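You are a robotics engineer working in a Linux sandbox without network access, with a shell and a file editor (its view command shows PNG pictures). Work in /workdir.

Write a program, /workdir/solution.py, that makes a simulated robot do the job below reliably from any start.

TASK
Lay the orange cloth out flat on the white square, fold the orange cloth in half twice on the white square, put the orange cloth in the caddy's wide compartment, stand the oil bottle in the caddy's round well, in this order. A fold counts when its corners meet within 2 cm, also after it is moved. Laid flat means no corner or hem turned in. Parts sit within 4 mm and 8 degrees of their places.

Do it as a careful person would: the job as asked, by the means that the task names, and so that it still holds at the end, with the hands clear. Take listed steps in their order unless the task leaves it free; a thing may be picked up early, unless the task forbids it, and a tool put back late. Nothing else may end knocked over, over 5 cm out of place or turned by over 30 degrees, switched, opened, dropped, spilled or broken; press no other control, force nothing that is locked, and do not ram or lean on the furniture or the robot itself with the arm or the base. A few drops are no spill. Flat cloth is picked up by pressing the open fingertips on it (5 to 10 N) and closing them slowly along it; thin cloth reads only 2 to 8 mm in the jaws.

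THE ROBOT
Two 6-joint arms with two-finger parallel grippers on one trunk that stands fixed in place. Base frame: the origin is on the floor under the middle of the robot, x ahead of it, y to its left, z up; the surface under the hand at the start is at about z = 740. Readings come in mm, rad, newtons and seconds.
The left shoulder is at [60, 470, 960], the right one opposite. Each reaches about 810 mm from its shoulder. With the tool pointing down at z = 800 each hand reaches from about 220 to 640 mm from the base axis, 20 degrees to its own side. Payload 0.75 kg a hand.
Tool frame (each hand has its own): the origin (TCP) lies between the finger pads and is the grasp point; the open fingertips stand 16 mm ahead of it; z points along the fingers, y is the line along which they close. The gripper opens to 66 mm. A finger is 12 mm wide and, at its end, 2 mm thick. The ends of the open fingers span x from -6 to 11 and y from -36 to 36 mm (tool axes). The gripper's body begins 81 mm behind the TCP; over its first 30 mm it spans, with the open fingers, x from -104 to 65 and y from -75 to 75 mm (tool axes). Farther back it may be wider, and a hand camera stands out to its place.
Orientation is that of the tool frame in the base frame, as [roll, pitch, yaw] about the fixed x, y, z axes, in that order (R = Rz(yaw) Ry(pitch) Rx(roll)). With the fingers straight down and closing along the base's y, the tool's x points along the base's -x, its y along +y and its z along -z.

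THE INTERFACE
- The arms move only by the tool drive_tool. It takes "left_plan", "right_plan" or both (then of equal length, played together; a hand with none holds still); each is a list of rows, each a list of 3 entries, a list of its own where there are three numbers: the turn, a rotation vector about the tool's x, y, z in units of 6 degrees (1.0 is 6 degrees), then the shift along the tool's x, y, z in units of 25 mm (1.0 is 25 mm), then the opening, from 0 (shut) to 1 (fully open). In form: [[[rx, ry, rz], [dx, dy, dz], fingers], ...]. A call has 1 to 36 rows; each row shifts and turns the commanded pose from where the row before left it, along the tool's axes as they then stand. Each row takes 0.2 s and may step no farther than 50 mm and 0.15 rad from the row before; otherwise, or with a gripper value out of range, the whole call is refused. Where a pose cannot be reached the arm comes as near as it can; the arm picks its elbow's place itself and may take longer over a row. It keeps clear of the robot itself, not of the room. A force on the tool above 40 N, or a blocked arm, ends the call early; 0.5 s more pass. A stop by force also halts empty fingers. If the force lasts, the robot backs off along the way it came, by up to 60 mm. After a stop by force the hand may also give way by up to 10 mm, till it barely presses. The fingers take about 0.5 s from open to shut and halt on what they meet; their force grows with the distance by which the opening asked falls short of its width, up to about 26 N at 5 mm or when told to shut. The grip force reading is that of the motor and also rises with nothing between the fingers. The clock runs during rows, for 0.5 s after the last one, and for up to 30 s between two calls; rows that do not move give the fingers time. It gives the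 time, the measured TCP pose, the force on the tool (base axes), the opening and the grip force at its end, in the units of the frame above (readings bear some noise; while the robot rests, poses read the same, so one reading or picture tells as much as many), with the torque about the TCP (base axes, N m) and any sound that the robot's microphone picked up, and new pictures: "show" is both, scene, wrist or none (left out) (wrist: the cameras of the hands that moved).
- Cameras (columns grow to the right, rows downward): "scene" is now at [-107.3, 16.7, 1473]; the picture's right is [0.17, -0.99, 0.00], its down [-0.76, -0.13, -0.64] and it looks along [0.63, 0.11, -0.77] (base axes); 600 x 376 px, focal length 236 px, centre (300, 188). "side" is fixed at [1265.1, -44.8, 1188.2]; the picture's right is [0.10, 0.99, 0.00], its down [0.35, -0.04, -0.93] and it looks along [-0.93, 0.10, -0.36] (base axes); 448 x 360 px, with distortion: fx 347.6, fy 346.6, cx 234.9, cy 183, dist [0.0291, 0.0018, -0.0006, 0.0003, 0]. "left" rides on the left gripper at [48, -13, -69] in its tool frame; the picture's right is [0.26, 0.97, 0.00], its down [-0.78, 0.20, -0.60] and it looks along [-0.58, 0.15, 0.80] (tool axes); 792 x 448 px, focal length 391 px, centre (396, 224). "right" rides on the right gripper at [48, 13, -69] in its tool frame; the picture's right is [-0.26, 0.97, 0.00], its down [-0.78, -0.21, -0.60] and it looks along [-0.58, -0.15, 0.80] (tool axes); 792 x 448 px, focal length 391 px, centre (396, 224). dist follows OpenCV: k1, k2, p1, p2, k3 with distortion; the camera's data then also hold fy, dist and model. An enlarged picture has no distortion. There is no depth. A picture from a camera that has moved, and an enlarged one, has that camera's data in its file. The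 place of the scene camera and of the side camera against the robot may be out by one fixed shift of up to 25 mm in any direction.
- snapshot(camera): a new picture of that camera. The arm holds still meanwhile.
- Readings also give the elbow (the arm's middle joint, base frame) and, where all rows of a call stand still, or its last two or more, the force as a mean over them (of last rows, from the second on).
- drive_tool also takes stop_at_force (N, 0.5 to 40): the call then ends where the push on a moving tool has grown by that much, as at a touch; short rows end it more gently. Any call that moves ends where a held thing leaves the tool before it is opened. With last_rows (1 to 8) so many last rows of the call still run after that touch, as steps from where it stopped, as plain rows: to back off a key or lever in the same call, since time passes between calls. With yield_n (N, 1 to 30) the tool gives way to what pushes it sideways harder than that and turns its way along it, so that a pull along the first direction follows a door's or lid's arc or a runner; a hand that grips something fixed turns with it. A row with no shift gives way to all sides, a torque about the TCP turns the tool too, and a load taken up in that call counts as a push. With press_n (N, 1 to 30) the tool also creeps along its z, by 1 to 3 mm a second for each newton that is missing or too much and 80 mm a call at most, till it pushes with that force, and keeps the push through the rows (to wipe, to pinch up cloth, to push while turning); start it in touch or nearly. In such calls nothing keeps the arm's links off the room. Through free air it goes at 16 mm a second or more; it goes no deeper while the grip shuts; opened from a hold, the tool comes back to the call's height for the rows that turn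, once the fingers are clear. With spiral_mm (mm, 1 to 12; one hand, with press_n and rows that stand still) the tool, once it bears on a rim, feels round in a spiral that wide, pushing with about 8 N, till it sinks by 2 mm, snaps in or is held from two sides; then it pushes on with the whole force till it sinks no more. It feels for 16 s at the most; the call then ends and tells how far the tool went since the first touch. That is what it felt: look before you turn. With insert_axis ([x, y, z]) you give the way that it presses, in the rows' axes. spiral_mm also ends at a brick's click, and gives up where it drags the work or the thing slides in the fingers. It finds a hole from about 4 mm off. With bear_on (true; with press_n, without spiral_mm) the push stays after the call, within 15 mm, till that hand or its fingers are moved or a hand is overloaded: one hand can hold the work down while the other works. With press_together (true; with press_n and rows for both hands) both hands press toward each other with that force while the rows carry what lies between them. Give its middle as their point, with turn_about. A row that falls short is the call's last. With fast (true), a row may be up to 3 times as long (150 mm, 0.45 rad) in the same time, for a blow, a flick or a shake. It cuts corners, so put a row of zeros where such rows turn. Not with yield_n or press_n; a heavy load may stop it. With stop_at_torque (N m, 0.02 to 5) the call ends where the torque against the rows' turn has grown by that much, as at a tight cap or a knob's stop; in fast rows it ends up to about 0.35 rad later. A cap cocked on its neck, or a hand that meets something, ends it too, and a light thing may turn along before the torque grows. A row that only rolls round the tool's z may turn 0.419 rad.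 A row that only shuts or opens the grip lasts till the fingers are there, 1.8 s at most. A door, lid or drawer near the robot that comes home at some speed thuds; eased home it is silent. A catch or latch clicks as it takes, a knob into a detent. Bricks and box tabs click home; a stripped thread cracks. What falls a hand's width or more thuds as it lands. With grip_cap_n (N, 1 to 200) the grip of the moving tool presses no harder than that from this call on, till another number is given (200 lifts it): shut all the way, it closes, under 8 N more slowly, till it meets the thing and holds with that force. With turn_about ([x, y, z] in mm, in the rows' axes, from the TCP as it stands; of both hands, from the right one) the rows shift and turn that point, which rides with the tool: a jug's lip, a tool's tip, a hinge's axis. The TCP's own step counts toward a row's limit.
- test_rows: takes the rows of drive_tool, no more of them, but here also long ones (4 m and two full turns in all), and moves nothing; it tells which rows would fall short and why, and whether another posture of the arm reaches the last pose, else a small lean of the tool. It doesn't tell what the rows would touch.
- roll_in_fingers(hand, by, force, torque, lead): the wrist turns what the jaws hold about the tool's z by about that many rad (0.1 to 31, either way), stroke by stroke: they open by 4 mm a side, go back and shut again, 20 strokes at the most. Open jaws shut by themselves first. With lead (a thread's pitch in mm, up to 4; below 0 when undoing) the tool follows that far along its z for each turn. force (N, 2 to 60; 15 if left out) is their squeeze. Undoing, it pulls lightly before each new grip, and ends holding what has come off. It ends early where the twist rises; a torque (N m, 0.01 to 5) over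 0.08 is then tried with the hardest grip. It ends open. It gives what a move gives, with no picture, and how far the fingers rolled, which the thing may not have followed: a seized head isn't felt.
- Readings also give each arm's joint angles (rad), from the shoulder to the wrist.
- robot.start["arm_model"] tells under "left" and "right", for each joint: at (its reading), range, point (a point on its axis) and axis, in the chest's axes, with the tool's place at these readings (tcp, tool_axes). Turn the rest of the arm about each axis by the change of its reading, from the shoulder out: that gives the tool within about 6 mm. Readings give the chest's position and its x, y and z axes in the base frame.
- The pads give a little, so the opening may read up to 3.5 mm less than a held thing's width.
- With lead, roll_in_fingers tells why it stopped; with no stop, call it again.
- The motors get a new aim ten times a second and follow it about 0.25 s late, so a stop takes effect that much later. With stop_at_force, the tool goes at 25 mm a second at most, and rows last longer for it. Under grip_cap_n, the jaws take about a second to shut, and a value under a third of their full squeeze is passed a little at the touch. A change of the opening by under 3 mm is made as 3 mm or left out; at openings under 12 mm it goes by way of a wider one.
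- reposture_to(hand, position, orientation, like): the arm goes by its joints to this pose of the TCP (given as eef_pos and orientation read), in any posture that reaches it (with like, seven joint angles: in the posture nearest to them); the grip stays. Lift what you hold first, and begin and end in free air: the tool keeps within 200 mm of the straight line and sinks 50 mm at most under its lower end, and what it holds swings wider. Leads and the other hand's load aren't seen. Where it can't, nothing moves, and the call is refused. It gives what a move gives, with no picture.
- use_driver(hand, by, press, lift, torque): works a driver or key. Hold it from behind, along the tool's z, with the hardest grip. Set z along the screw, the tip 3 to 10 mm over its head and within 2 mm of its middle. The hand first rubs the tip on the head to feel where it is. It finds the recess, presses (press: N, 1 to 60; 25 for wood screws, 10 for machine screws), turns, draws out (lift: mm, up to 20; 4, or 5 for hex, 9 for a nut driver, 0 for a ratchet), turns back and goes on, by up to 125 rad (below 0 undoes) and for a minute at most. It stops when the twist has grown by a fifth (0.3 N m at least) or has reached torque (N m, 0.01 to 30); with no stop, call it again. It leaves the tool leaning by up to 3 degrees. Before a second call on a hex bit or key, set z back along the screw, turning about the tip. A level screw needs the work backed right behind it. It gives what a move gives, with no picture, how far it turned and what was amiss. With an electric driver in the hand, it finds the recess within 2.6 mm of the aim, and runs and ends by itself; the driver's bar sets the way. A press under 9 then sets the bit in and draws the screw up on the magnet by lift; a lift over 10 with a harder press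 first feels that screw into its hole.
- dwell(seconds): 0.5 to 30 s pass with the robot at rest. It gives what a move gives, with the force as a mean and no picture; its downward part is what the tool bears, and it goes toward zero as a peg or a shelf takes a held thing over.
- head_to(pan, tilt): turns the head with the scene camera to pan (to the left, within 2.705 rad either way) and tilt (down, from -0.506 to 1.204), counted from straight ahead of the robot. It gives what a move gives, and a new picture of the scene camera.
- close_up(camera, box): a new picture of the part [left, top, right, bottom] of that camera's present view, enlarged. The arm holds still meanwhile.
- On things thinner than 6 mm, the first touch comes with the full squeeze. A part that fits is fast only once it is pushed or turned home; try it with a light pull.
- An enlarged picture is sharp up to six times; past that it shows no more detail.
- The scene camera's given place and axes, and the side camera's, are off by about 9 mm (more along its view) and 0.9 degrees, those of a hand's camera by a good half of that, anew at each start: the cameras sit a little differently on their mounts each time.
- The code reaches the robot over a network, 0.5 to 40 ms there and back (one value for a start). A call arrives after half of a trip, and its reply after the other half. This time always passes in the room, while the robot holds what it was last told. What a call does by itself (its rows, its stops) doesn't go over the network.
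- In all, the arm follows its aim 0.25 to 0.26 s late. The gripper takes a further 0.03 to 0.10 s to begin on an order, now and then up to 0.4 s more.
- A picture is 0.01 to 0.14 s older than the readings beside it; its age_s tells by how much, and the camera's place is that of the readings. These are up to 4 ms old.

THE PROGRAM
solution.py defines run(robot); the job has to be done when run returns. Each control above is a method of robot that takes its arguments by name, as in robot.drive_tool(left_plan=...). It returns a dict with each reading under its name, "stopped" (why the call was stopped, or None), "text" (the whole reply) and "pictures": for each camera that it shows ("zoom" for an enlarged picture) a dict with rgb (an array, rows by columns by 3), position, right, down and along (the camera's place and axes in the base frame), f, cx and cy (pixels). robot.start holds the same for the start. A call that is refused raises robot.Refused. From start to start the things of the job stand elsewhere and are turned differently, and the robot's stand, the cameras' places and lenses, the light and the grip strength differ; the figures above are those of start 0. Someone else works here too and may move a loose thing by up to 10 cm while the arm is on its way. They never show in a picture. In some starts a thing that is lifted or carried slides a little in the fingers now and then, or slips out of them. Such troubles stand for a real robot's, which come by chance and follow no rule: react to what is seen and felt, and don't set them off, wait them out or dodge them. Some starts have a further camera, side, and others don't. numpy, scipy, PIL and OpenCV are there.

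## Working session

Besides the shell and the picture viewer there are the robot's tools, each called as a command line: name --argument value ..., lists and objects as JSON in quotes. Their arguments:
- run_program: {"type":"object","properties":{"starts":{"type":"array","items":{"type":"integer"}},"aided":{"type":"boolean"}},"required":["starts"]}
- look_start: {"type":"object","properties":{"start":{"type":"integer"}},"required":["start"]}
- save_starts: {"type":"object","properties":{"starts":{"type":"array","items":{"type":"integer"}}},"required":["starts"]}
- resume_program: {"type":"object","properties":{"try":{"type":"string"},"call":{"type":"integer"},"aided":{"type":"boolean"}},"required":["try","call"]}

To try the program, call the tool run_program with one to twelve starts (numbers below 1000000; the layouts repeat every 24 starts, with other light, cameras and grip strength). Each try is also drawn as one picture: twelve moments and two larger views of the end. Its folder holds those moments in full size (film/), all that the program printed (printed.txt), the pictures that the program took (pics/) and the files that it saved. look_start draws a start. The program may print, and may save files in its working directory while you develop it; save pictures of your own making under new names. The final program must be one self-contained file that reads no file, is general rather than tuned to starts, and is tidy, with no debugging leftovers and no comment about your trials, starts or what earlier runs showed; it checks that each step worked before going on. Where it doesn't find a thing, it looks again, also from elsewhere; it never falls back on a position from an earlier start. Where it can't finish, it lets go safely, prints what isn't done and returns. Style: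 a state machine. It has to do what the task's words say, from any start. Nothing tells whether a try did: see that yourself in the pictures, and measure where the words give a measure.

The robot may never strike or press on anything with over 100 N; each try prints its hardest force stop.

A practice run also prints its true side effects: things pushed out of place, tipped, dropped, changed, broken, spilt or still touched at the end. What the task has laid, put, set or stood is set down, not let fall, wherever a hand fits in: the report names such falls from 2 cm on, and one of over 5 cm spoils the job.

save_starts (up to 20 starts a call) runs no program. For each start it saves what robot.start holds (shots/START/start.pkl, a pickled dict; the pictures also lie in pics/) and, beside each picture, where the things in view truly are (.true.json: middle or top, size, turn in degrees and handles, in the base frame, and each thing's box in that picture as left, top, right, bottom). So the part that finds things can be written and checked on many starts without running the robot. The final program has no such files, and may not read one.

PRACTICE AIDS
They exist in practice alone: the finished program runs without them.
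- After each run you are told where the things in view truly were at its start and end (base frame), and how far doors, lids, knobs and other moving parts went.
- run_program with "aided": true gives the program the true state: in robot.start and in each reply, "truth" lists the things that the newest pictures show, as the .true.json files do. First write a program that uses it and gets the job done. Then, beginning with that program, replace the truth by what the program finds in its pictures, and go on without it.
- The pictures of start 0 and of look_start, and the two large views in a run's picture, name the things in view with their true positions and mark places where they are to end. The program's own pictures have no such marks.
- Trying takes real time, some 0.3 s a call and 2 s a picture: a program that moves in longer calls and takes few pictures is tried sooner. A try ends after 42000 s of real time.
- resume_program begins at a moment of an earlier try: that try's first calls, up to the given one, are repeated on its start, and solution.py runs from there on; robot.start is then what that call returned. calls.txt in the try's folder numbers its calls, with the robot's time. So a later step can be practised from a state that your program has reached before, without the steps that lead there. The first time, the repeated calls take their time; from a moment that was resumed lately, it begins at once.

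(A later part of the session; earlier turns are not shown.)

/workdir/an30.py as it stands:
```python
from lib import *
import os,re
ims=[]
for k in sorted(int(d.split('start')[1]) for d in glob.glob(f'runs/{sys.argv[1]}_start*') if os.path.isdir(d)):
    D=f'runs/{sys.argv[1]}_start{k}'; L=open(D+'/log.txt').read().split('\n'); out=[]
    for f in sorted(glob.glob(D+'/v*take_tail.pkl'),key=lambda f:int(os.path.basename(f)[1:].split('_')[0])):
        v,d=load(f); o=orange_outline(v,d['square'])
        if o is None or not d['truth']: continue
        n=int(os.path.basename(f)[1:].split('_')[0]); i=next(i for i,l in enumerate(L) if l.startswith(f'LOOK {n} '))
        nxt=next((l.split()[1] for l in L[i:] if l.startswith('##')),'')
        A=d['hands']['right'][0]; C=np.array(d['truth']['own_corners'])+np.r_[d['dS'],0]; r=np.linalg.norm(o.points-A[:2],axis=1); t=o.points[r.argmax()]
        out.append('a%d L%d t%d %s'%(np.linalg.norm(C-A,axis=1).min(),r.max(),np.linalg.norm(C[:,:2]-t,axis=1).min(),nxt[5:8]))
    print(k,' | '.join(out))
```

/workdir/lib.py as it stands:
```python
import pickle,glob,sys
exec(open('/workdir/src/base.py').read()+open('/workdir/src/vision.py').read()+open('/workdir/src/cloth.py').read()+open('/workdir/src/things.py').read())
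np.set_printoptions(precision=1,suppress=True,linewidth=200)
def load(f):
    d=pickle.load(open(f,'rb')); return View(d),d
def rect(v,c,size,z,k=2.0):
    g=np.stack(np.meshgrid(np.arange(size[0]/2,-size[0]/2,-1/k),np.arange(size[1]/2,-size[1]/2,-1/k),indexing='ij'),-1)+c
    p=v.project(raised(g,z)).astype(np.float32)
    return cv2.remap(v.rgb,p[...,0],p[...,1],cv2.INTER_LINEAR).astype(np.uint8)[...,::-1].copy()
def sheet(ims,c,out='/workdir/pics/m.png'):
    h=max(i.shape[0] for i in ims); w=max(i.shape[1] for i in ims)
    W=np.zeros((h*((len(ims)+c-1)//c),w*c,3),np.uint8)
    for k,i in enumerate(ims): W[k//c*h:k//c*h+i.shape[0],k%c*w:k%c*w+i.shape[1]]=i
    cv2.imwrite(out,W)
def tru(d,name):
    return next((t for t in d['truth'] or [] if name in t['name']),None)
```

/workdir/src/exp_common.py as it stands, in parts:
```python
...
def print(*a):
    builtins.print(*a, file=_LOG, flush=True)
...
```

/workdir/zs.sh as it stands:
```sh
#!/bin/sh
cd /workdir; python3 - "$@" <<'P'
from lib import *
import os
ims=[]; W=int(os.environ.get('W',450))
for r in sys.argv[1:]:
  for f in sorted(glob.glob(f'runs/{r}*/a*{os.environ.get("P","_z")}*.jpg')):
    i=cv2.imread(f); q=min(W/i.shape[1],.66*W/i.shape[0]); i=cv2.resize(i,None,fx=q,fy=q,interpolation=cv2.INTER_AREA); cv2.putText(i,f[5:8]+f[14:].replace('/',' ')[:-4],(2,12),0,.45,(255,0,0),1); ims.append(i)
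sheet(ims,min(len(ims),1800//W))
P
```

```bash
cd /workdir; W=440 ./zs.sh 043; grep -v "^LOOK\|sheet s" runs/043_start27/log.txt | cut -c1-150
```

```text
  uncurl<<module>          t=150.8 | l [306.4 132.3 753.3] lag[-0.3  0.2  0.8] F[ 2 -2  3] w44.9
  press_on<uncurl          t=151.9 | l [306.3 132.8 739.9] lag[-0.5  0.7 -0.6] F[ 1 -2 11] w44.9
  uncurl<<module>          t=153.6 | l [304.5 133.5 741.4] lag[-2.3  1.3 -2. ] F[ 3 -6 -1] w1.6
  uncurl<<module>          t=157.1 | l [311.1 128.7 766.6] lag[-0.1  0.5 -0.8] F[ 5 -8 -8] w1.6
  slip_off<uncurl          t=158.9 | l [299.6 136.3 829.1] lag[ 0.6  0.8 -0.7] F[ 1  0 -7] w30.4
  uncurl<<module>          t=166.9 | l [303.  137.7 753.6] lag[0.4 0.  1.1] F[ 1 -2  3] w45.6
  press_on<uncurl          t=168.0 | l [301.7 138.6 739.9] lag[-0.9  1.  -0.6] F[ 1 -3  9] w45.2
  uncurl<<module>          t=169.8 | l [300.8 140.6 741. ] lag[-1.8  3.  -2.4] F[ 3 -3 -1] w1.6
  uncurl<<module>          t=173.3 | l [307.2 133.7 767.5] lag[ 0.2 -0.   0.1] F[ 4 -9 -6] w1.6
  slip_off<uncurl          t=175.0 | l [295.5 142.7 828.6] lag[ 0.5  2.  -1.3] F[ 2  1 -8] w30.0
  uncurl<<module>          t=183.2 | r [ 315.4 -145.   753.7] lag[-0.7  0.5  1.2] F[2 2 3] w45.2
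  press_on<uncurl          t=184.4 | r [ 315.  -145.7  741. ] lag[-1.  -0.3  0.5] F[-2 -3  9] w45.2
  uncurl<<module>          t=186.1 | r [ 314.7 -146.3  743. ] lag[-1.4 -0.9 -1.5] F[ 5  6 -2] w1.6
  uncurl<<module>          t=189.6 | r [ 320.9 -141.   768.6] lag[ 1.  -0.1  0.1] F[ 7  8 -6] w1.6
  slip_off<uncurl          t=191.4 | r [ 311.5 -149.4  831.9] lag[0.5 0.8 0.5] F[ 1  2 -7] w30.0
```

View /workdir/pics/m.png

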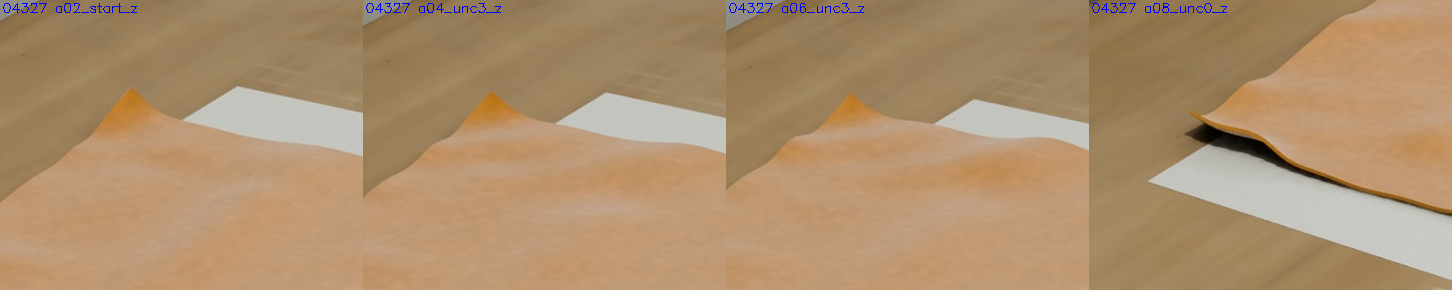

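```bash
cd /workdir
echo == 24; grep -A9 "## check_quarter" runs/033_start24/log.txt | cut -c1-200 | head -8
echo == 35; grep -v "^  [a-z]" runs/033_start35/log.txt | cut -c1-170 | sed -n 3,28p
echo == 44; grep -B4 -A3 "## fold_once" runs/033_start44/log.txt | cut -c1-200 | head -20
echo == 29; grep -A22 "## fold_once" runs/033_start29/log.txt | cut -c1-250 | grep -v hover | sed -n 5,14p
echo == 34; grep -A70 "## take_bottle" runs/033_start34/log.txt | cut -c1-170 | head -42
```

```text
== 24
## check_quarter 280.8 call 172
LOOK 29 check_quarter area 0.28 [[475, -102, 756], [460, -101, 743], [464, -104, 741], [479, -87, 754]] (0.27, 756.0) real 1634
   sheet sides [180.1 149.7 165.5 151.7] fill 0.995 gaps [7.6 3.4 2.  8.5] cuts [4.1 0.6 3.1 8.2] wav [1.  4.5 0.5 0.7] yaw -0.03 mid [-48.5 -88.1]
   SPREAD check_quarter [5, 15, 18, 19, 26, 26]
REL check_quarter {'Tr': [-4, 3, 2], 'Tl': [11, 2, 15], 'Bl': [15, 17, 13]} max 26
LOOK 30 quarter_z None [[475, -102, 756], [460, -101, 743], [464, -104, 741], [479, -87, 754]] (0.27, 756.0) real 1635
## survey 285.2 call 176
LOOK 31 survey area 0.28 [[475, -102, 756], [460, -101, 743], [464, -104, 741], [479, -87, 754]] (0.27, 756.0) real 1640
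== 35
STATE {'square': [500.60910172217035, -91.95466036978956], 'dS': [0.609101722170351, -1.9546603697895648], 'offsets': {'left': [0.00094, 0.00358, -0.00082, -0.01387, -0.0
## survey 16.6 call 14
LOOK 1 survey area 0.30 [[553, -402, 741], [499, -300, 741], [449, -411, 776], [479, -518, 741]] (0.26, 793.0) real 56
## take_tip 20.4 call 17
LOOK 2 take_tip area 0.30 [[553, -402, 741], [499, -300, 741], [449, -411, 776], [479, -518, 741]] (0.26, 793.0) real 63
  PINCH [('r', [503.0, -312.0], 'yaw 0.62 tilt 0.00 askew 0.00 op 30', 3)]
LOOK 3 hang None [[301, 148, 947], [338, 67, 1188], [241, 109, 905], [343, 8, 778]] (0.15, 1196.0) real 131
   hand->corners {'right': [254, 5, 298, 411]}
## take_tail 37.9 call 27
LOOK 4 take_tail area 0.39 [[485, -346, 741], [448, -459, 757], [397, -279, 741], [372, -172, 741]] (0.38, 779.0) real 170
## drop_anchor 37.9 call 29
## take_tip 40.0 call 30
LOOK 5 take_tip area 0.38 [[485, -347, 741], [446, -460, 748], [397, -279, 741], [372, -172, 741]] (0.38, 778.0) real 185
  PINCH [('r', [412.0, -125.0], 'yaw -0.01 tilt 0.00 askew 0.00 op 30', 73)]
LOOK 6 hang None [[376, 132, 925], [388, 87, 853], [281, 108, 1000], [329, 111, 1145]] (0.14, 1197.0) real 281
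   hand->corners {'right': [271, 337, 196, 59]}
## take_tail 61.2 call 43
LOOK 7 take_tail area 0.45 [[438, -193, 764], [438, -144, 741], [371, -293, 742], [430, -405, 771]] (0.42, 775.0) real 314
## drop_anchor 61.2 call 45
## take_tip 63.4 call 46
LOOK 8 take_tip area 0.45 [[438, -193, 764], [438, -144, 741], [371, -293, 742], [432, -404, 773]] (0.43, 773.0) real 329
  PINCH [('r', [320.0, -316.0], 'yaw 1.65 tilt 0.00 askew 0.00 op 30', 67)]
LOOK 9 hang None [[351, 120, 833], [366, 48, 987], [354, 79, 1144], [307, 60, 905]] (0.12, 1195.0) real 391
   hand->corners {'right': [357, 203, 48, 282]}
## take_tail 81.0 call 56
LOOK 10 take_tail area 0.40 [[351, -141, 754], [442, -296, 748], [470, -437, 741], [349, -218, 745]] (0.4, 784.0) real 423
== 44
  drag<slide_to            t=361.8 | l [643.1 169.3 786.4] lag[ 1.  -0.4 -1.1] F[ 3 -1 -7] w15.5 | r [ 639.7 -105.7  782.3] lag[-2.4 -1.2 -4.7] F[ 1  0 -7] w16.3
## survey 361.8 call 224
LOOK 34 survey area 1.01 [[661, -109, 741], [375, -107, 748], [378, 200, 751], [672, 188, 741]] (0.98, 752.0) real 1840
   sheet sides [302.6 302.3 294.6 314.4] fill 0.999 gaps [ 7.7 11.9  0.8  8. ] cuts [6.1 8.4 4.3 6.2] wav [1.6 8.3 2.2 1. ] yaw -0.04 mid [-29.7 -16.5]
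## fold_once 363.8 call 227
  PINCH [('l', [523.0, 177.0], 'yaw 1.50 tilt -0.00 askew 0.00 op 40', 127), ('r', [516.0, -109.0], 'yaw 1.54 tilt 0.04 askew 0.00 op 40', 124)]
  pinch<logged_pinch       t=367.8 | l [523.6 177.7 756.1] lag[ 0.7 -2.   3.6] F[ 2 -1  3] w38.9 | r [ 514.4 -104.9  752.4] lag[-2.2  0.8 -0.5] F[2 2 3] w38.5
  hover<shut_on            t=368.5 | l [523.3 178.1 751. ] lag[ 0.4 -1.5  3.5] F[ 3 -1  4] w38.9 | r [ 513.  -106.1  745.2] lag[-3.5 -0.3 -2.7] F[-7 -6  3] w38.5
== 29
  shut_on<pinch            t=242.6 | l [467.5 238.4 740.5] lag[-0.9  0.5  0.9] F[-1  1 12] w3.1 | r [460.3 -45.7 740. ] lag[-2.2  1.8  1.2] F[ 4  5 12] w2.7
  lay<fold_once            t=243.5 | l [467.2 238.1 783. ] lag[-0.2  1.7 -2. ] F[ 1  1 -6] w2.7 | r [458.6 -42.9 782.6] lag[-1.8  0.8 -2.4] F[ 1  1 -7] w2.7
  lay<fold_once            t=245.7 | l [574.9 228.8 906.5] lag[-0.1  2.4 -0.5] F[-18   8  -2] w2.7 | r [574.2 -62.1 896.3] lag[ -0.8  -2.3 -10.7] F[22 17  1] w2.7
LOOK 23 hang None [[563, -66, 772], [556, -69, 773], [571, 239, 776], [584, 237, 775]] (0.09, 921.0) real 1416
   hand->corners {'left': [324, 327, 131, 132], 'right': [125, 126, 324, 323]}
  put_down<lay             t=248.1 | l [344.7 225.9 746.6] lag[-0.3 -0.5 -0.4] F[ 7 -5 -6] w2.7 | r [342.8 -58.1 748.2] lag[-2.2  1.7  1.1] F[ 9 11 -6] w2.7
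## fold_twice 250.3 call 156
LOOK 24 check_half area 0.49 [[454, -84, 741], [460, -82, 741], [477, 230, 741], [482, 224, 742]] (0.5, 763.0) real 1470
   sheet sides [141.7 320.5 125.4 310.6] fill 0.970 gaps [11.8  7.4  7.5  0.7] cuts [8.3 6.1 6.7 5.1] wav [2.3 2.1 4.4 6.1] yaw -0.07 mid [-93.9 -37.1]
   SPREAD check_half [6, 7, 306, 309, 312, 314]
== 34
## take_bottle 388.8 call 234
  look_down<take_bottle    t=392.3 | l [668.8 350.3 857.1] lag[ 3.6  2.1 -0.9] F[3 0 4] w65.6
  look_down<take_bottle    t=393.0 | l [668.9 350.3 856.9] lag[ 3.7  2.1 -1.1] F[ 3 -1  4] w65.6
  look_down<take_bottle    t=395.0 | l [580.6 518.  885.3] lag[-2.2  0.2 -2.7] F[2 0 4] w65.6
  look_down<take_bottle    t=395.7 | l [580.5 517.8 884.8] lag[-2.3 -0.1 -3.2] F[3 0 4] w65.6
  take_bottle<<module>     t=398.6 | l [598.6 520.4 797.8] lag[-0.3  1.1 -2.2] F[-11  -1   2] w37.4
## carry_bottle 398.6 call 240
  move_bottle<carry_bottle t=401.3 | l [691.4 493.9 812.2] lag[-1.   3.3  0.4] F[-16   0   3] w37.4
  move_bottle<carry_bottle t=405.5 | l [702.5 341.1 852.2] lag[-1.8  2.7 -3.7] F[-20   4  -1] w37.4
## insert_bottle 405.5 call 243
  move_bottle<insert_bottle t=406.7 | l [693.7 343.5 856.5] lag[3.3 2.3 8.9] F[12 -1  0] w37.4
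  move_bottle<insert_bottle t=408.2 | l [695.5 343.1 856.1] lag[12.   3.3 24.6] F[13 -2  9] w37.4
  move_bottle<insert_bottle t=410.0 | l [711.7 339.5 852.2] lag[10.4  3.3 28.4] F[-14   4  15] w37.4
  move_bottle<insert_bottle t=411.1 | l [702.4 338.1 851.7] lag[1.1 1.9 2.9] F[ 3  0 -4] w37.4
## insert_bottle 411.1 call 247
  move_bottle<insert_bottle t=412.3 | l [690.5 341.7 855.6] lag[ 1.9 -1.3  8. ] F[13 -3  0] w37.4
  move_bottle<insert_bottle t=413.8 | l [692.9 341.7 855.5] lag[10.1 -3.2 24. ] F[ 7 -2 10] w37.4
  move_bottle<insert_bottle t=415.5 | l [710.3 338.  851.7] lag[ 9.7 -3.4 27.9] F[-14   2  16] w37.4
  move_bottle<insert_bottle t=416.7 | l [701.5 340.5 851.1] lag[ 0.9 -0.9  2.3] F[ 3  0 -3] w37.4
## insert_bottle 416.7 call 251
  move_bottle<insert_bottle t=417.8 | l [692.6 342.5 854.8] lag[3.8 2.  7.3] F[13 -2  0] w37.4
  move_bottle<insert_bottle t=419.3 | l [693.  342.3 854.6] lag[11.1  3.  23.1] F[14 -2  9] w37.4
  move_bottle<insert_bottle t=421.0 | l [710.6 338.  851.1] lag[10.9  2.4 27.2] F[-14   3  16] w37.4
  move_bottle<insert_bottle t=422.2 | l [702.  336.4 851.1] lag[2.3 0.8 2.3] F[ 0 -1 -4] w37.4
## insert_bottle 422.2 call 255
  move_bottle<insert_bottle t=423.3 | l [692.3 341.  853.6] lag[ 2.  -1.4  6. ] F[13 -4  0] w37.4
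  move_bottle<insert_bottle t=424.8 | l [694.  340.9 853.5] lag[ 9.6 -3.7 21.9] F[13 -4 10] w37.4
  move_bottle<insert_bottle t=426.6 | l [710.9 337.4 850.9] lag[ 8.6 -3.7 27.1] F[-10   1  14] w37.4
  move_bottle<insert_bottle t=427.7 | l [702.3 339.  851.1] lag[ 0.1 -2.   2.3] F[ 6 -2 -2] w37.4
## insert_bottle 427.7 call 259
  move_bottle<insert_bottle t=428.8 | l [690.6 341.9 853. ] lag[ 2.7 -0.1  5.5] F[13 -3  1] w37.4
  move_bottle<insert_bottle t=430.3 | l [690.8 341.5 852.8] lag[ 9.5 -1.5 21.2] F[14 -4  9] w37.4
  move_bottle<insert_bottle t=432.3 | l [709.  337.5 850.8] lag[10.  -1.8 27. ] F[-11   1  14] w37.4
## leave_bottle 432.3 call 262
  STOP drive_tool stopped in row 4 (left hand): the force on the tool changed by as much as was asked; the commanded pose now lies on the row's line, as far along as the 
  leave_bottle<<module>    CUT t=435.1 | l [712.1 334.9 849.9] lag[-0.2 -0.3  0.1] F[ 7 -1  0] w37.4
  leave_bottle<<module>    t=436.8 | l [711.8 333.5 850. ] lag[-0.3 -1.4  0.1] F[ 3 -1 -1] w66.0
  SOUND heard: thud
  leave_bottle<<module>    t=438.4 | l [687.3 339.7 959.2] lag[-2.2 -0.1 -0.7] F[ 1  0 -6] w66.0
## check_bottle 438.4 call 267
## take_bottle 441.3 call 269
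## take_bottle 441.3 call 270
```

```bash
cd /workdir; cat src/things.py src/job_bottle.py
```

```text
# ---------------------------------------------------------------- the caddy and the bottle

def arc(radius, z, middle, width, count=16):
    angles = middle + np.linspace(-width / 2, width / 2, count, endpoint=width < 6)
    return raised(radius * heading(angles).T, z)


def edge_contrast(view, image, edge, places, gap):
    """For each place, how much higher the image is inside each point of edge(gap) than outside it."""
    inner, outer = (sample(image, view.project(raised(places, 0.0)[..., None, :] + edge(d))) for d in (-gap, gap))
    return inner - outer


def best_place(score, around, reach):
    """The place within reach where score(places, gap) peaks, searched ever finer, and its score."""
    peak = 0.0
    for step, gap in ((2.5, 3.0), (0.7, 1.6), (0.2, 0.9)):
        marks = np.arange(-reach, reach + step / 2, step)
        places = around + np.stack(np.meshgrid(marks, marks), -1).reshape(-1, 2)
        scores = score(places, gap)
        around, reach, peak = places[np.argmax(scores)], 2 * step, max(peak, scores.max())
    return around, peak


def find_well(view, around, reach):
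    """The middle of the well's rim: a round hole, darker than the wood all round it."""
    rgb = cv2.GaussianBlur(view.rgb, (0, 0), 0.8)
    dark = -np.log(rgb[..., 1] + 10)

    def score(places, gap):
        contrast = edge_contrast(view, dark, lambda d: arc(WELL / 2 + d, CADDY_TOP, 0.0, 2 * np.pi, 24), places, gap)
        return np.clip(contrast, -0.5, 0.5).mean(1) if gap > 2 else np.clip(contrast, -0.5, 0.9).mean(1)

    place, peak = best_place(score, around, reach)
    return place if peak > 0.33 else None


def caddy_yaw(view, well):
    """The heading from the compartment to the well, from the compartment's rim."""
    light = np.log(cv2.GaussianBlur(view.rgb[..., 1], (0, 0), 0.8) + 10)
    along = np.linspace(-0.45, 0.45, 30)

    def contrast(yaw):
        total = 0.0
        for middle, outward in (((COMPARTMENT[0] / 2, 0), (1, 0)), ((0, COMPARTMENT[1] / 2), (0, 1)),
                                ((0, -COMPARTMENT[1] / 2), (0, -1))):
            edge = np.add(middle, along[:, None] * turned(outward, np.pi / 2) * COMPARTMENT) - [WELL_TO_COMPARTMENT, 0]
            inner, outer = (sample(light, view.project(raised(well + turned(edge + d * np.array(outward), yaw), CADDY_TOP)))
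                            for d in (-2.5, 2.5))
            total += np.clip(outer - inner, -0.3, 0.3).mean()
        return total

    yaws = np.arange(-0.8, 0.8, 0.01)
    return float(yaws[np.argmax(ndimage.uniform_filter1d([contrast(yaw) for yaw in yaws], 3))])


def find_bottle(view, around, reach, foot=TABLE, with_body=True):
    """Where the bottle stands, from the outlines of its grey cap and its brown body."""
    rgb = cv2.GaussianBlur(view.rgb, (0, 0), 0.8)
    colour = rgb[..., 0] - rgb[..., 2]
    grey = np.interp(colour / max(np.percentile(colour, 75), 10.0), [0.15, 0.6], [1.0, 0.0])
    brown = np.interp(warmth(rgb), [0.35, 0.6], [0.0, 1.0])
    away = bearing(around - view.position[:2])

    def cap(d):
        return np.vstack([arc(CAP / 2 + d, foot + BOTTLE_HEIGHT, away, np.pi),
                          arc(CAP / 2 + d, foot + BOTTLE_HEIGHT - CAP_HEIGHT, away + np.pi, np.pi)])

    def body(d):
        return np.vstack([arc(BOTTLE / 2 + d, foot + height, away, np.pi, 2) for height in (4, 10, 16, 22, 28, 80)])

    def score(places, gap):
        fit = edge_contrast(view, grey, cap, places, gap).mean(1)
        return np.sqrt(np.maximum(fit, 0) * np.maximum(edge_contrast(view, brown, body, places, gap).mean(1), 0)) if with_body else fit

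    place, peak = best_place(score, around, reach)
    return place if peak > 0.45 else None

    # ------------------------------------------------------------ states that stand the bottle in the well

    def look_down(self, place, back, z, tilt):
        """The left hand's picture from just above a place."""
        yaw = radial("left", place)
        spot, tip = place - back * heading(yaw), self.arms.aim("left")[0]
        height = max(z, TABLE + BOTTLE_HEIGHT + 45)
        self.arms.move({"left": [(raised(tip, max(tip[2], height)),),
                                 (raised(spot, height), attitude(yaw, tilt), FULL_OPEN), (raised(spot, z),)]})
        self.arms.rest(["left"], show="wrist")
        return self.eyes.wrist("left")

    def see_bottle(self, view):
        """The bottle's foot, wherever it stands upright; or None."""
        for floor, around, reach in ((TABLE, self.square + [40, 480], 220), (CADDY_TOP, self.well, 110)):
            place = find_bottle(view, around, reach, floor)
            if place is not None:
                return raised(place, floor)
        return None

    def take_bottle(self):
        self.step_aside()
        view = self.see_caddy()
        foot = self.see_bottle(view) if self.well is not None else None
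        if not self.spend("bottle", 8):
            return None
        if foot is None:
            return self.look_elsewhere(self.take_bottle)
        yaw = radial("left", self.well)
        stance = level_attitude("left", raised(self.well + 12 * heading(yaw), 870), yaw)
        tilt = max(0.18, stance[1] if stance else 0.6)
        well = find_well(self.look_down(self.well, 38, CADDY_TOP + 78, tilt), self.well, 25)
        if well is None:
            return self.take_bottle
        place = find_bottle(self.look_down(foot[:2], 12, foot[2] + BOTTLE_HEIGHT + 34, tilt), foot[:2], 40, foot[2], False)
        if place is None:
            return self.take_bottle
        outward = raised(heading(radial("left", place)), 0.0)
        grip = raised(place, foot[2] + 60) + 2 * outward
        self.arms.move({"left": [(grip + 45 * UP - 8 * outward,), (grip,), (None, None, 46.0), (None, None, 0.0), (None,)]},
                       speed=120)
        tip, axes = self.arms.pose("left")
        self.grip = BottleGrip(axes.T @ (raised(place, foot[2]) - tip) * [1, 0, 1], tilt, well - self.well)
        return self.carry_bottle if self.holds_bottle() else self.leave_bottle

    def holds_bottle(self):
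        return abs(self.arms.width("left") - BOTTLE + 2) < 4

    def move_bottle(self, feet, speed):
        """Takes the held bottle's foot through (place, lean) pairs. True if it is still in the jaws."""
        path = [self.grip.pose(foot, lean) for foot, lean in feet]
        return self.arms.move({"left": path}, speed=speed, through_slips=False) and self.holds_bottle()

    def carry_bottle(self):
        """Low round the caddy to the side of the well, then up and over it."""
        foot = self.grip.foot(*self.arms.pose("left"))
        local = turned(foot[:2] - self.well, -self.caddy_yaw)
        low = max(foot[2], TABLE) + 14
        side = self.well + turned([-10.0, np.sign(local[1]) * (COMPARTMENT[1] / 2 + 55)], self.caddy_yaw)
        if abs(local[1]) < COMPARTMENT[1] / 2 + 25:
            side = foot[:2]
        if not self.move_bottle([(raised(foot, low), 0.0), (raised(side, low), 0.0)], 55):
            return self.leave_bottle
        before = self.well
        self.see_caddy()
        if self.well is None or norm(self.well - before) < 2.5:
            self.well = before
        over = raised(self.well + self.grip.well_error, CADDY_TOP + 18)
        if not self.move_bottle([(raised(side, over[2]), 0.0), (over, 0.0)], 55):
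            return self.leave_bottle
        return self.insert_bottle

    def insert_bottle(self):
        """The leaning bottle dips its edge into the well, which centres it; then it is righted and lowered."""
        rim = raised(self.well + self.grip.well_error, CADDY_TOP)
        outward = raised(heading(radial("left", rim)), 0.0)

        def dipped(lean, depth, beyond):
            return rim + beyond * outward + (BOTTLE / 2 * np.sin(lean) - depth) * UP, lean

        if not self.move_bottle([dipped(0.3, -6.0, 3.0)], 60):
            return self.leave_bottle
        rim = rim - np.clip(self.arms.miss("left"), -3, 3)
        self.move_bottle([dipped(0.3, 5.0, 2.0), dipped(0.3, 7.0, -1.0)], 20)
        self.move_bottle([dipped(lean, depth, -2.0) for lean, depth in ((0.24, 7.5), (0.18, 8.0), (0.12, 9.0), (0.06, 10.0))]
                         + [dipped(0.0, 11.0, 0.0)], 20)
        if self.arms.miss("left")[2] < 6:
            self.move_bottle([dipped(0.0, CADDY_TOP - CADDY_FLOOR + 1.0, 0.0)], 35)
        if self.holds_bottle() and self.grip.foot(*self.arms.pose("left"))[2] > CADDY_TOP - 12 and self.spend("insertion", 4):
            self.move_bottle([dipped(0.0, -14.0, 0.0)], 60)
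            self.grip.well_error = self.grip.well_error + turned([2.5, 0.0], 2.4 * self.spent["insertion"])
            return self.insert_bottle
        return self.leave_bottle

    def leave_bottle(self):
        """Sets down what is still held where it is, opens the hand and lifts it clear."""
        arms = self.arms
        if arms.width("left") > 15 and self.grip.foot(*arms.pose("left"))[2] > CADDY_FLOOR + 4:
            arms.move({"left": [(raised(arms.aim("left")[0], TABLE + 56),)]}, speed=25, stop_at_force=12)
        tip, axes = arms.pose("left")
        arms.move({"left": [(tip, axes), (None, None, 48.0), (None, None, FULL_OPEN), (None,)]})
        arms.move({"left": [(tip - 45 * axes[:, 2],), (raised(tip - 45 * axes[:, 2], tip[2] + 110),)]}, speed=120)
        return self.check_bottle

    def check_bottle(self):
        """The cap has to stand over the well, at the height of a bottle on the well's floor."""
        self.step_aside()
        view = self.eyes.scene(raised(rectangle(self.well + [50, 0], (330, 300)), CADDY_TOP))
        self.done[3] = find_bottle(view, self.well, 12, CADDY_FLOOR, False) is not None
        return None if self.done[3] else self.take_bottle
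```

```bash
cd /workdir; python3 an39.py 033 | cut -c1-220; for s in 26 39; do grep -A24 "## fold_once" runs/033_start$s/log.txt | grep "PINCH\|shut_on<\|hand->\|REL\|sheet" | cut -c1-200; done; grep -A3 "## fold_once" runs/033_start44/log.txt | grep "^##" ; grep -A16 "## fold_once" runs/033_start44/log.txt | tail -8 | cut -c1-220; python3 - <<'E'
from lib import *
ims=[]
for s in (26,39,29):
    fs=sorted(glob.glob(f'runs/033_start{s}/a*.jpg')); k=[i for i,f in enumerate(fs) if 'check_half' in f][0]
    for f in fs[k-2:k+1]:
        i=cv2.imread(f); ims.append(cv2.resize(i,None,fx=480/i.shape[1],fy=480/i.shape[1],interpolation=cv2.INTER_AREA)[:330])
sheet(ims,3)
E
```

```text
033:24 n1 | l L314(311) plan+1 got-1 dz-1 pleat32 w2.9 1.57  | r L314(306) plan+8 got+4 dz+4 pleat32 w2.9 1.60 
033:25 n1 | l L293(294) plan-1 got-2 dz-2 pleat30 w2.9 1.58  | r L293(291) plan-0 got+0 dz+0 pleat29 w2.9 1.60 
033:26 n1 | l L293(294) plan+3 got+17 dz+17 pleat63 w2.6 1.57  | r L293(295) plan-3 got-1 dz-2 pleat33 w2.9 1.61 
033:27 n1 | l L293(293) plan-2 got+0 dz+0 pleat31 w2.7 1.53  | r L293(294) plan-1 got-2 dz-2 pleat31 w2.7 1.57 
033:28 n1 | l L293(294) plan-1 got-1 dz-0 pleat27 w2.2 1.61  | r L293(280) plan+2 got+5 dz+5 pleat41 w2.2 1.67 
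033:29 n1 | l L293(293) plan-4 got-0 dz-0 pleat30 w2.7 1.49  | r L293(289) plan+4 got+0 dz-0 pleat42 w2.7 1.57 
033:32 n1 | l L293(282) plan+1 got+1 dz+0 pleat43 w2.2 1.55  | r L293(292) plan+3 got-1 dz-1 pleat30 w2.7 1.56 
033:34 n1 | l L314(305) plan+6 got+1 dz+0 pleat26 w2.6 1.67  | r L314(308) plan+0 got+2 dz+2 pleat40 w2.6 1.50 
033:37 n1 | l L314(313) plan-1 got-1 dz-1 pleat36 w2.6 1.56  | r L314(313) plan-1 got+2 dz+2 pleat32 w2.9 1.56 
033:39 n1 | l L314(294) plan-2 got-15 dz-18 pleat32 w2.9 1.60  | r L314(306) plan-4 got-1 dz+0 pleat29 w2.7 1.62 
  PINCH [('l', [516.0, 187.0], 'yaw 1.57 tilt -0.00 askew 0.00 op 40', 132), ('r', [518.0, -102.0], 'yaw 1.61 tilt 0.10 askew 0.00 op 40', 126)]
  shut_on<pinch            t=225.4 | l [515.7 189.  739.8] lag[-3.1 -0.3  1. ] F[-5  3 14] w2.6 | r [517.3 -96.8 740.1] lag[-1.6  1.1  1.1] F[ 2  2 10] w2.9
   hand->corners {'left': [317, 329, 131, 98], 'right': [131, 129, 319, 316]}
   sheet sides [141.3 319.6 137.7 285.5] fill 0.989 gaps [ 0.1  6.3  7.4 -2.3] cuts [ 1.5  9.9  3.9 11.3] wav [1.1 1.1 9.9 5.4] yaw 0.03 mid [-105.    -8.8]
REL check_half {'Tr': [7, 13, 2], 'Tl': [-21, 323, 0], 'Bl': [3, 314, 1]} max 323
   sheet sides [156.2 158.1 160.2 151.4] fill 1.001 gaps [6.3 8.2 2.  4. ] cuts [3.5 4.7 3.1 4.8] wav [1.3 4.2 0.9 0.8] yaw -0.03 mid [-108.7  -87.9]
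REL check_quarter {'Tr': [5, 11, 1], 'Tl': [-25, 59, 2], 'Bl': [-1, -2, 5]} max 65
  PINCH [('l', [415.0, 136.0], 'yaw 1.60 tilt -0.00 askew 0.00 op 40', 128), ('r', [430.0, -126.0], 'yaw 1.62 tilt 0.00 askew 0.00 op 40', 132)]
  shut_on<pinch            t=211.9 | l [412.8 136.6 742.9] lag[-1.7 -0.6  1.4] F[-1  1 14] w2.9 | r [ 429.7 -123.2  741.6] lag[2.  0.2 1.4] F[-7 -7 14] w3.0
   hand->corners {'left': [320, 156, 125, 302], 'right': [143, 302, 310, 142]}
   sheet sides [149.8 327.1 148.3 276.6] fill 0.977 gaps [-1.6  2.  28.  -3.2] cuts [ 1.4  1.6 24.5  3.6] wav [ 0.6  3.1 13.4  8.9] yaw 0.05 mid [19.7 42.5]
REL check_half {'Tr': [3, -18, 0], 'Tl': [-2, 267, 15], 'Bl': [-29, 294, 3]} max 313
   sheet sides [175.  157.  169.2 147.4] fill 0.999 gaps [ 1.3 14.8  5.8  2.3] cuts [ 1.3 11.3  6.8  2.6] wav [ 0.6 14.6  0.8  3.9] yaw -0.02 mid [ 15.6 -39.2]
REL check_quarter {'Tr': [1, -19, 0], 'Tl': [11, 16, 2], 'Bl': [-14, -8, 12]} max 36
## fold_once 363.8 call 227
  lay<fold_once            t=376.3 | l [522.2 179.8 785.1] lag[-0.1  0.   0.1] F[ 7 -4 -1] w2.2 | r [ 517.5 -102.3  787.7] lag[0.5 0.4 4.4] F[-14 -12   0] w0.0
## survey 379.1 call 238
LOOK 35 survey area 0.90 [[655, -106, 741], [381, -96, 748], [407, 209, 750], [638, 206, 741]] (0.87, 778.0) real 1914
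   sheet sides [286.9 314.5 230.6 312.8] fill 0.995 gaps [ 8.1  6.8 -0.2  6.4] cuts [6.9 4.2 4.3 6.9] wav [2.8 2.  5.3 0.7] yaw -0.03 mid [-31.1  -6.2]
## take_hem 382.8 call 241
  PINCH [('l', [635.0, 186.0], 'yaw -0.80 tilt 0.34 askew 0.00 op 30', 6), ('r', [644.0, -106.0], 'yaw 0.71 tilt 0.58 askew 0.00 op 30', 2)]
  pinch<logged_pinch       t=385.3 | l [640.4 180.3 758.9] lag[-0.1  0.3  3.4] F[ 3 -1  4] w30.3 | r [ 648.4 -101.7  757.2] lag[-1.3 -0.3 -0.2] F[-10  -7   3] w30.3
  press_on<shut_on         t=386.4 | l [638.6 181.1 743.1] lag[-1.8  1.1 -0.4] F[-8  4 10] w30.0 | r [ 647.5 -101.9  742.1] lag[-2.2 -0.5 -3.3] F[ 3  2 10] w30.3
```

View /workdir/pics/m.png

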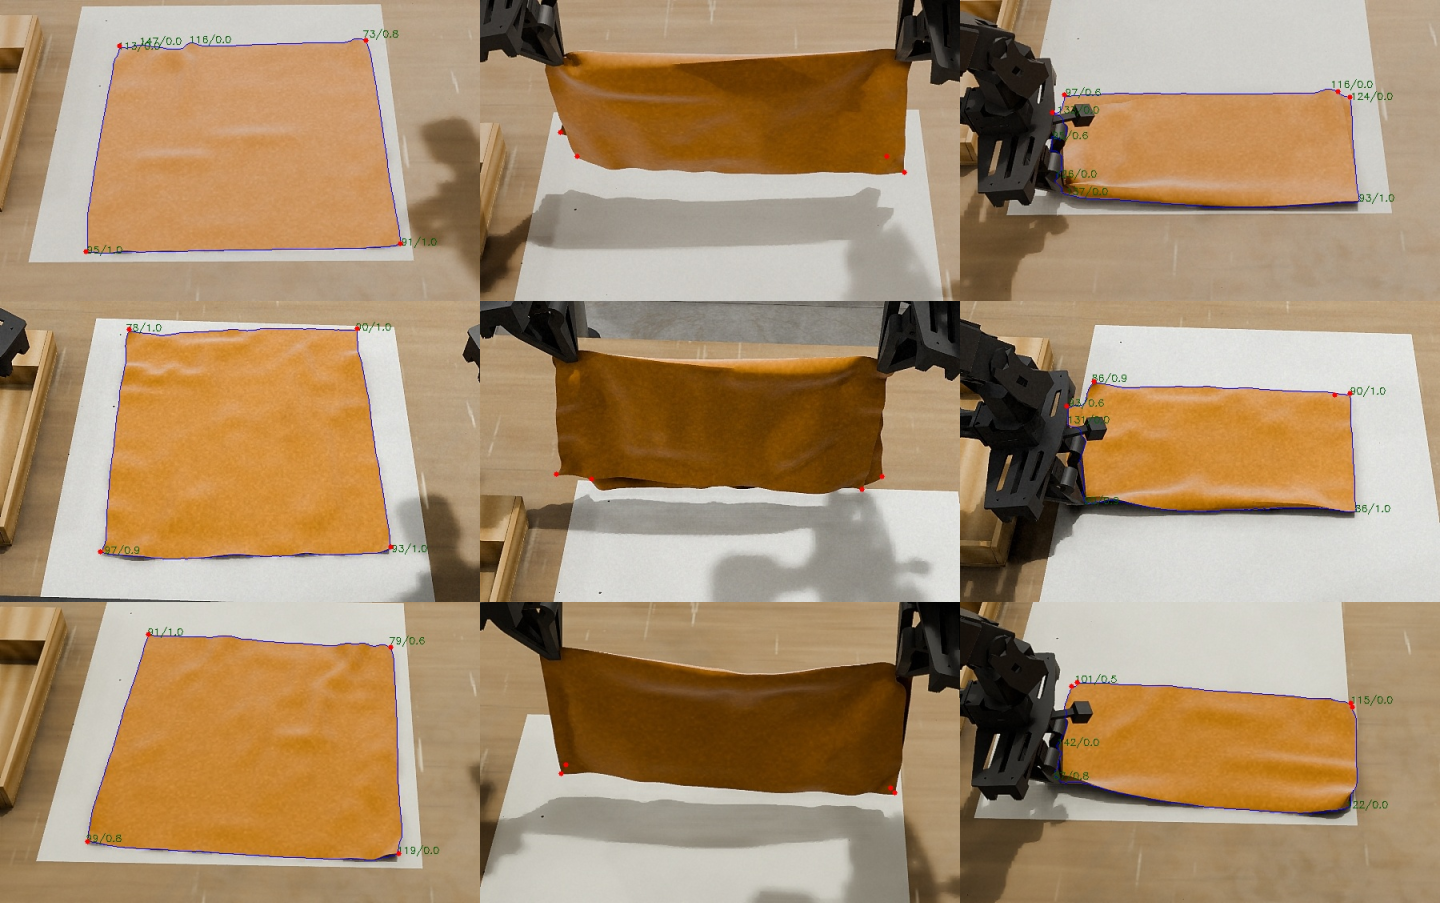

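```bash
cd /workdir
python3 an30.py 033 | cut -c1-200 | head -50
```

```text
24 a37 L320 t5 anc | a71 L316 t25 anc | a16 L329 t3 ape | a25 L387 t2 ape | a131 L183 t4 anc | a7 L403 t4 y | a18 L365 t7 
25 a52 L347 t27 anc | a6 L253 t10 anc | a4 L387 t1 ape
26 a5 L369 t15 ape
27 a4 L378 t1 ape
28 a58 L311 t2 anc | a5 L390 t1 ape
29 a25 L352 t3 ape | a9 L365 t9 ape
32 a4 L314 t45 anc | a57 L328 t13 anc | a90 L282 t53 anc | a16 L406 t1 ape
34 a35 L338 t39 anc | a4 L375 t2 ape
35 a3 L346 t70 anc | a56 L319 t12 anc | a33 L327 t6 anc | a39 L289 t1 anc | a24 L264 t116 anc | a22 L274 t114 anc | a14 L303 t28 anc | a71 L323 t6 anc | a17 L393 t6 ape | a8 L241 t1 anc | a9 L369 t4 a
37 a40 L346 t1 anc | a6 L387 t1 ape
39 a21 L330 t1 anc | a88 L289 t2 anc | a7 L341 t26 ape
44 a34 L332 t1 anc | a15 L326 t90 anc | a62 L272 t16 anc | a81 L334 t17 ape
```

```bash
cd /workdir; python3 - <<'E'
import pickle,glob
s=pickle.load(open(sorted(glob.glob('shots/*/start.pkl'))[0],'rb'))
m=s['arm_model']['left']
for k,v in m.items():
    if isinstance(v,list) and v and isinstance(v[0],dict):
        for j in v: print({a:j[a] for a in j if a in('range','at','axis')})
    else: print(k,str(v)[:200])
E
cat sur/mock.py | head -60; grep -n "def finish\|def run" src/*.py | grep -v "src/r[0-9]"
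```

```text
at [0.87458, 0.11414, 0.0, 1.31982, 0.00035, 1.72247, 0.87144]
range [[-3.05433, 3.05433], [-1.81514, 1.22173], [0.0, 0.0], [0.03491, 3.10669], [-3.05433, 3.05433], [-1.8326, 2.19911], [-3.05433, 3.05433]]
point [[60.0, 470.0, -48.0], [60.0, 470.0, 0.0], [60.0, 470.0, 0.0], [119.9, 398.4, 291.3], [246.9, 246.4, 318.5], [310.5, 170.4, 332.2], [309.4, 171.5, 227.4]]
axis [[0.0, 0.0, -1.0], [0.7672, 0.6414, 0.0], [0.0, 0.0, 0.0], [0.7672, 0.6414, 0.0], [-0.6354, 0.7601, -0.1364], [0.7673, 0.6413, -0.0004], [0.0099, -0.0112, 0.9999]]
slides [False, False, False, False, False, False, False]
tcp [308.6, 172.6, 132.4]
tool_axes [[-1.0, 0.0024, 0.0091], [0.0025, 0.9999, 0.0112], [-0.0091, 0.0112, -0.9999]]
# local mock of the robot interface (my own stand-in physics), for smoke tests only
import sys, os; sys.path.insert(0,'/workdir/sur')
from rec import *
Z=np.array([0,0,740.])
class Refused(Exception): pass
class Mock:
    Refused=Refused
    def __init__(m,seed,S=None,flat=False):
        rng=m.rng=np.random.default_rng(seed); m.S=np.array(S or [(450,60),(500,10),(500,110),(400,10),(600,10),(500,-90),(550,60)][seed%7],float)
        s=m.s=Sim(tc=.01,n=14,young=3e3,visc=1.5,mu=.8,mut=.8)
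        if not flat: heap(s,rng)
        to=m.S if flat else np.array([m.S[0]-40,m.S[1]-370]); s.d.qpos.reshape(-1,3)[:,:2]+=(to-s.P[:,:2].mean(0))/1000; mujoco.mj_forward(s.m,s.d)
        m.t=0; m.idle=0; m.cmd={h:(np.array([300+rng.uniform(0,30),SIDE[h]*200,1050.]),attitude()) for h in HANDS}; m.w={h:66. for h in HANDS}; m.held={h:False for h in HANDS}; m.open={h:[] for h in HANDS}
        m.pan,m.tilt=0,.85; m.start=m.reply({'scene':m.scene()}); m.calls=0
    def scene(m,box=(0,0,600,376)):
        t=m.tilt; l,tp,r,b=box; k=min(600/(r-l),376/(b-tp)); W,H=int((r-l)*k),int((b-tp)*k)
        return m.render(np.array([-107,0,1473.]),np.array([0,-1,0.]),np.array([-np.sin(t),0,-np.cos(t)]),np.array([np.cos(t),0,-np.sin(t)]),236*k,(300-l)*k,(188-tp)*k,W,H)
    def wrist(m,h):
        p,R=m.cmd[h]; g=SIDE[h]; B=np.array([[.26*g,.97,0],[-.78,.2*g,-.6],[-.58,.15*g,.8]]); u,_,v=np.linalg.svd(B); B=u@v@R.T
        return m.render(p+R@[48,-13*g,-69],*B,391,396,224,792,448)
    def render(m,pos,right,down,along,f,cx,cy,W,H):
        B=np.array([right,down,along]); im=np.full((H,W,3),120,np.uint8)
        def poly(P,c,n=1):
            P=np.concatenate([np.linspace(a,b,n,endpoint=False) for a,b in zip(P,np.roll(P,-1,0))]) if n>1 else P
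            Q=(P-pos)@B.T; Q=Q[Q[:,2]>15]
            if len(Q)>2: cv2.fillConvexPoly(im,cv2.convexHull(((Q[:,:2]/Q[:,2:]*f+[cx-.5,cy-.5])*8).astype(np.int32)),c,cv2.LINE_AA,3)
        poly(raised(rectangle(m.S+[30,60],(760,1300)),740),(160,135,110),30); poly(raised(rectangle(m.S,380),740),(195,195,195),30)
        P=m.s.P+Z; T=P[m.s.tri]; n=np.cross(T[:,1]-T[:,0],T[:,2]-T[:,0]); n=np.abs(n[:,2])/np.linalg.norm(n,axis=1)
        for k in np.argsort(-np.linalg.norm(T.mean(1)-pos,axis=1)): poly(T[k],(np.array([175,115,50])*(.75+.25*n[k])).tolist())
        poly(raised(rectangle(np.array([50,0.]),(244,1200)),833),(60,60,70),30)
        return dict(rgb=im,position=pos,right=right,down=down,along=along,f=f,cx=cx,cy=cy)
    def reply(m,pics=None,text=''):
        r=dict(time_s=m.t,stopped=None,text=text,pictures=pics or {})
        for h in HANDS:
            p,R=m.cmd[h]; p=p+max(0,740.5+9*norm(R[:2,2])-(p+16*R[:,2])[2])*UP
            r.update({h+'_eef_pos':p.tolist(),h+'_orientation':Rotation.from_matrix(R).as_euler('xyz').tolist(),h+'_contact_force':[0,0,0],h+'_grip_width':max(m.w[h],2.*m.held[h]),h+'_grip_force':0,h+'_joint angles':[0]*7})
        r['truth']=[dict(name='orange cloth',own_corners=(m.s.corners()+Z).round().tolist(),lies_open=round(outline(m.s).area/9e4,2) if pics else 0,top_z=round(m.s.P[:,2].max()+740)),dict(name='white square',top=[*m.S,740])]
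        return r
    def tip(m,h): p,R=m.cmd[h]; t=p+16*R[:,2]-Z; t[2]=max(t[2],1); return t
    def step(m,T):
        m.t+=T; g={h[0]:(m.tip(h)+m.off[h],) for h in HANDS if m.held[h]}; m.idle=0 if g else m.idle+T
        if m.idle<1: m.s.go(T,**g)
    off={}
    def drive_tool(m,left_plan=None,right_plan=None,show=None,fast=False,**o):
        plans={h:p for h,p in (('left',left_plan),('right',right_plan)) if p is not None}; n={len(p) for p in plans.values()}; text=''; m.calls+=1
        assert len(n)==1 and 1<=min(n)<=36
        for k in range(min(n)):
            for h,p in plans.items():
                r,d,f=p[k]; r=np.radians(6)*np.array(r); d=25*np.array(d); assert 0<=f<=1 and norm(r)<=.15*(1+2*fast) and norm(d)<=50*(1+2*fast)
                P,R=m.cmd[h]; P,R=P+R@d,R@spin(r); tip=P+16*R[:,2]
                if extension(h,tip,R)>596: text='out of reach'; print('MOCK out of reach',h,tip.round()); break
                if abs(wrist_bend(h,tip,R))<.12: print('MOCK singular',h,tip.round())
                m.cmd[h]=(P,R); w=f*66
                if w>12: m.open[h]=(m.open[h]+[(m.tip(h),w)] if w<m.w[h] else [(m.tip(h),w)])[-5:]
                if w<8 and m.w[h]>=8:
                    c,ww=m.open[h][0] if m.open[h] else (m.tip(h),20); q=(m.s.P-raised(c,m.tip(h)[2]))@R; cost=np.maximum(np.abs(q[:,0])/13,np.abs(q[:,1])/(ww/2+5))+(q[:,2]>14)*9+(q[:,2]<-60)*9
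                    idx=np.flatnonzero(cost<max(1,min(cost.min()+.01,1.4)))
                    if len(idx):
                        m.s.grab(h[0],idx); m.held[h]=True; m.off[h]=2*UP; E=m.s.e0+'lr'.index(h[0])*m.s.n**2+idx; m.s.m.eq_data[E,3:6]*=.5
                if w>=8 and m.held[h]: m.s.drop(h[0]); m.held[h]=False
src/e1.py:2:def run(robot):
src/e2.py:2:def run(robot):
src/x1.py:43:def finish_fold2(J, side=1):
```

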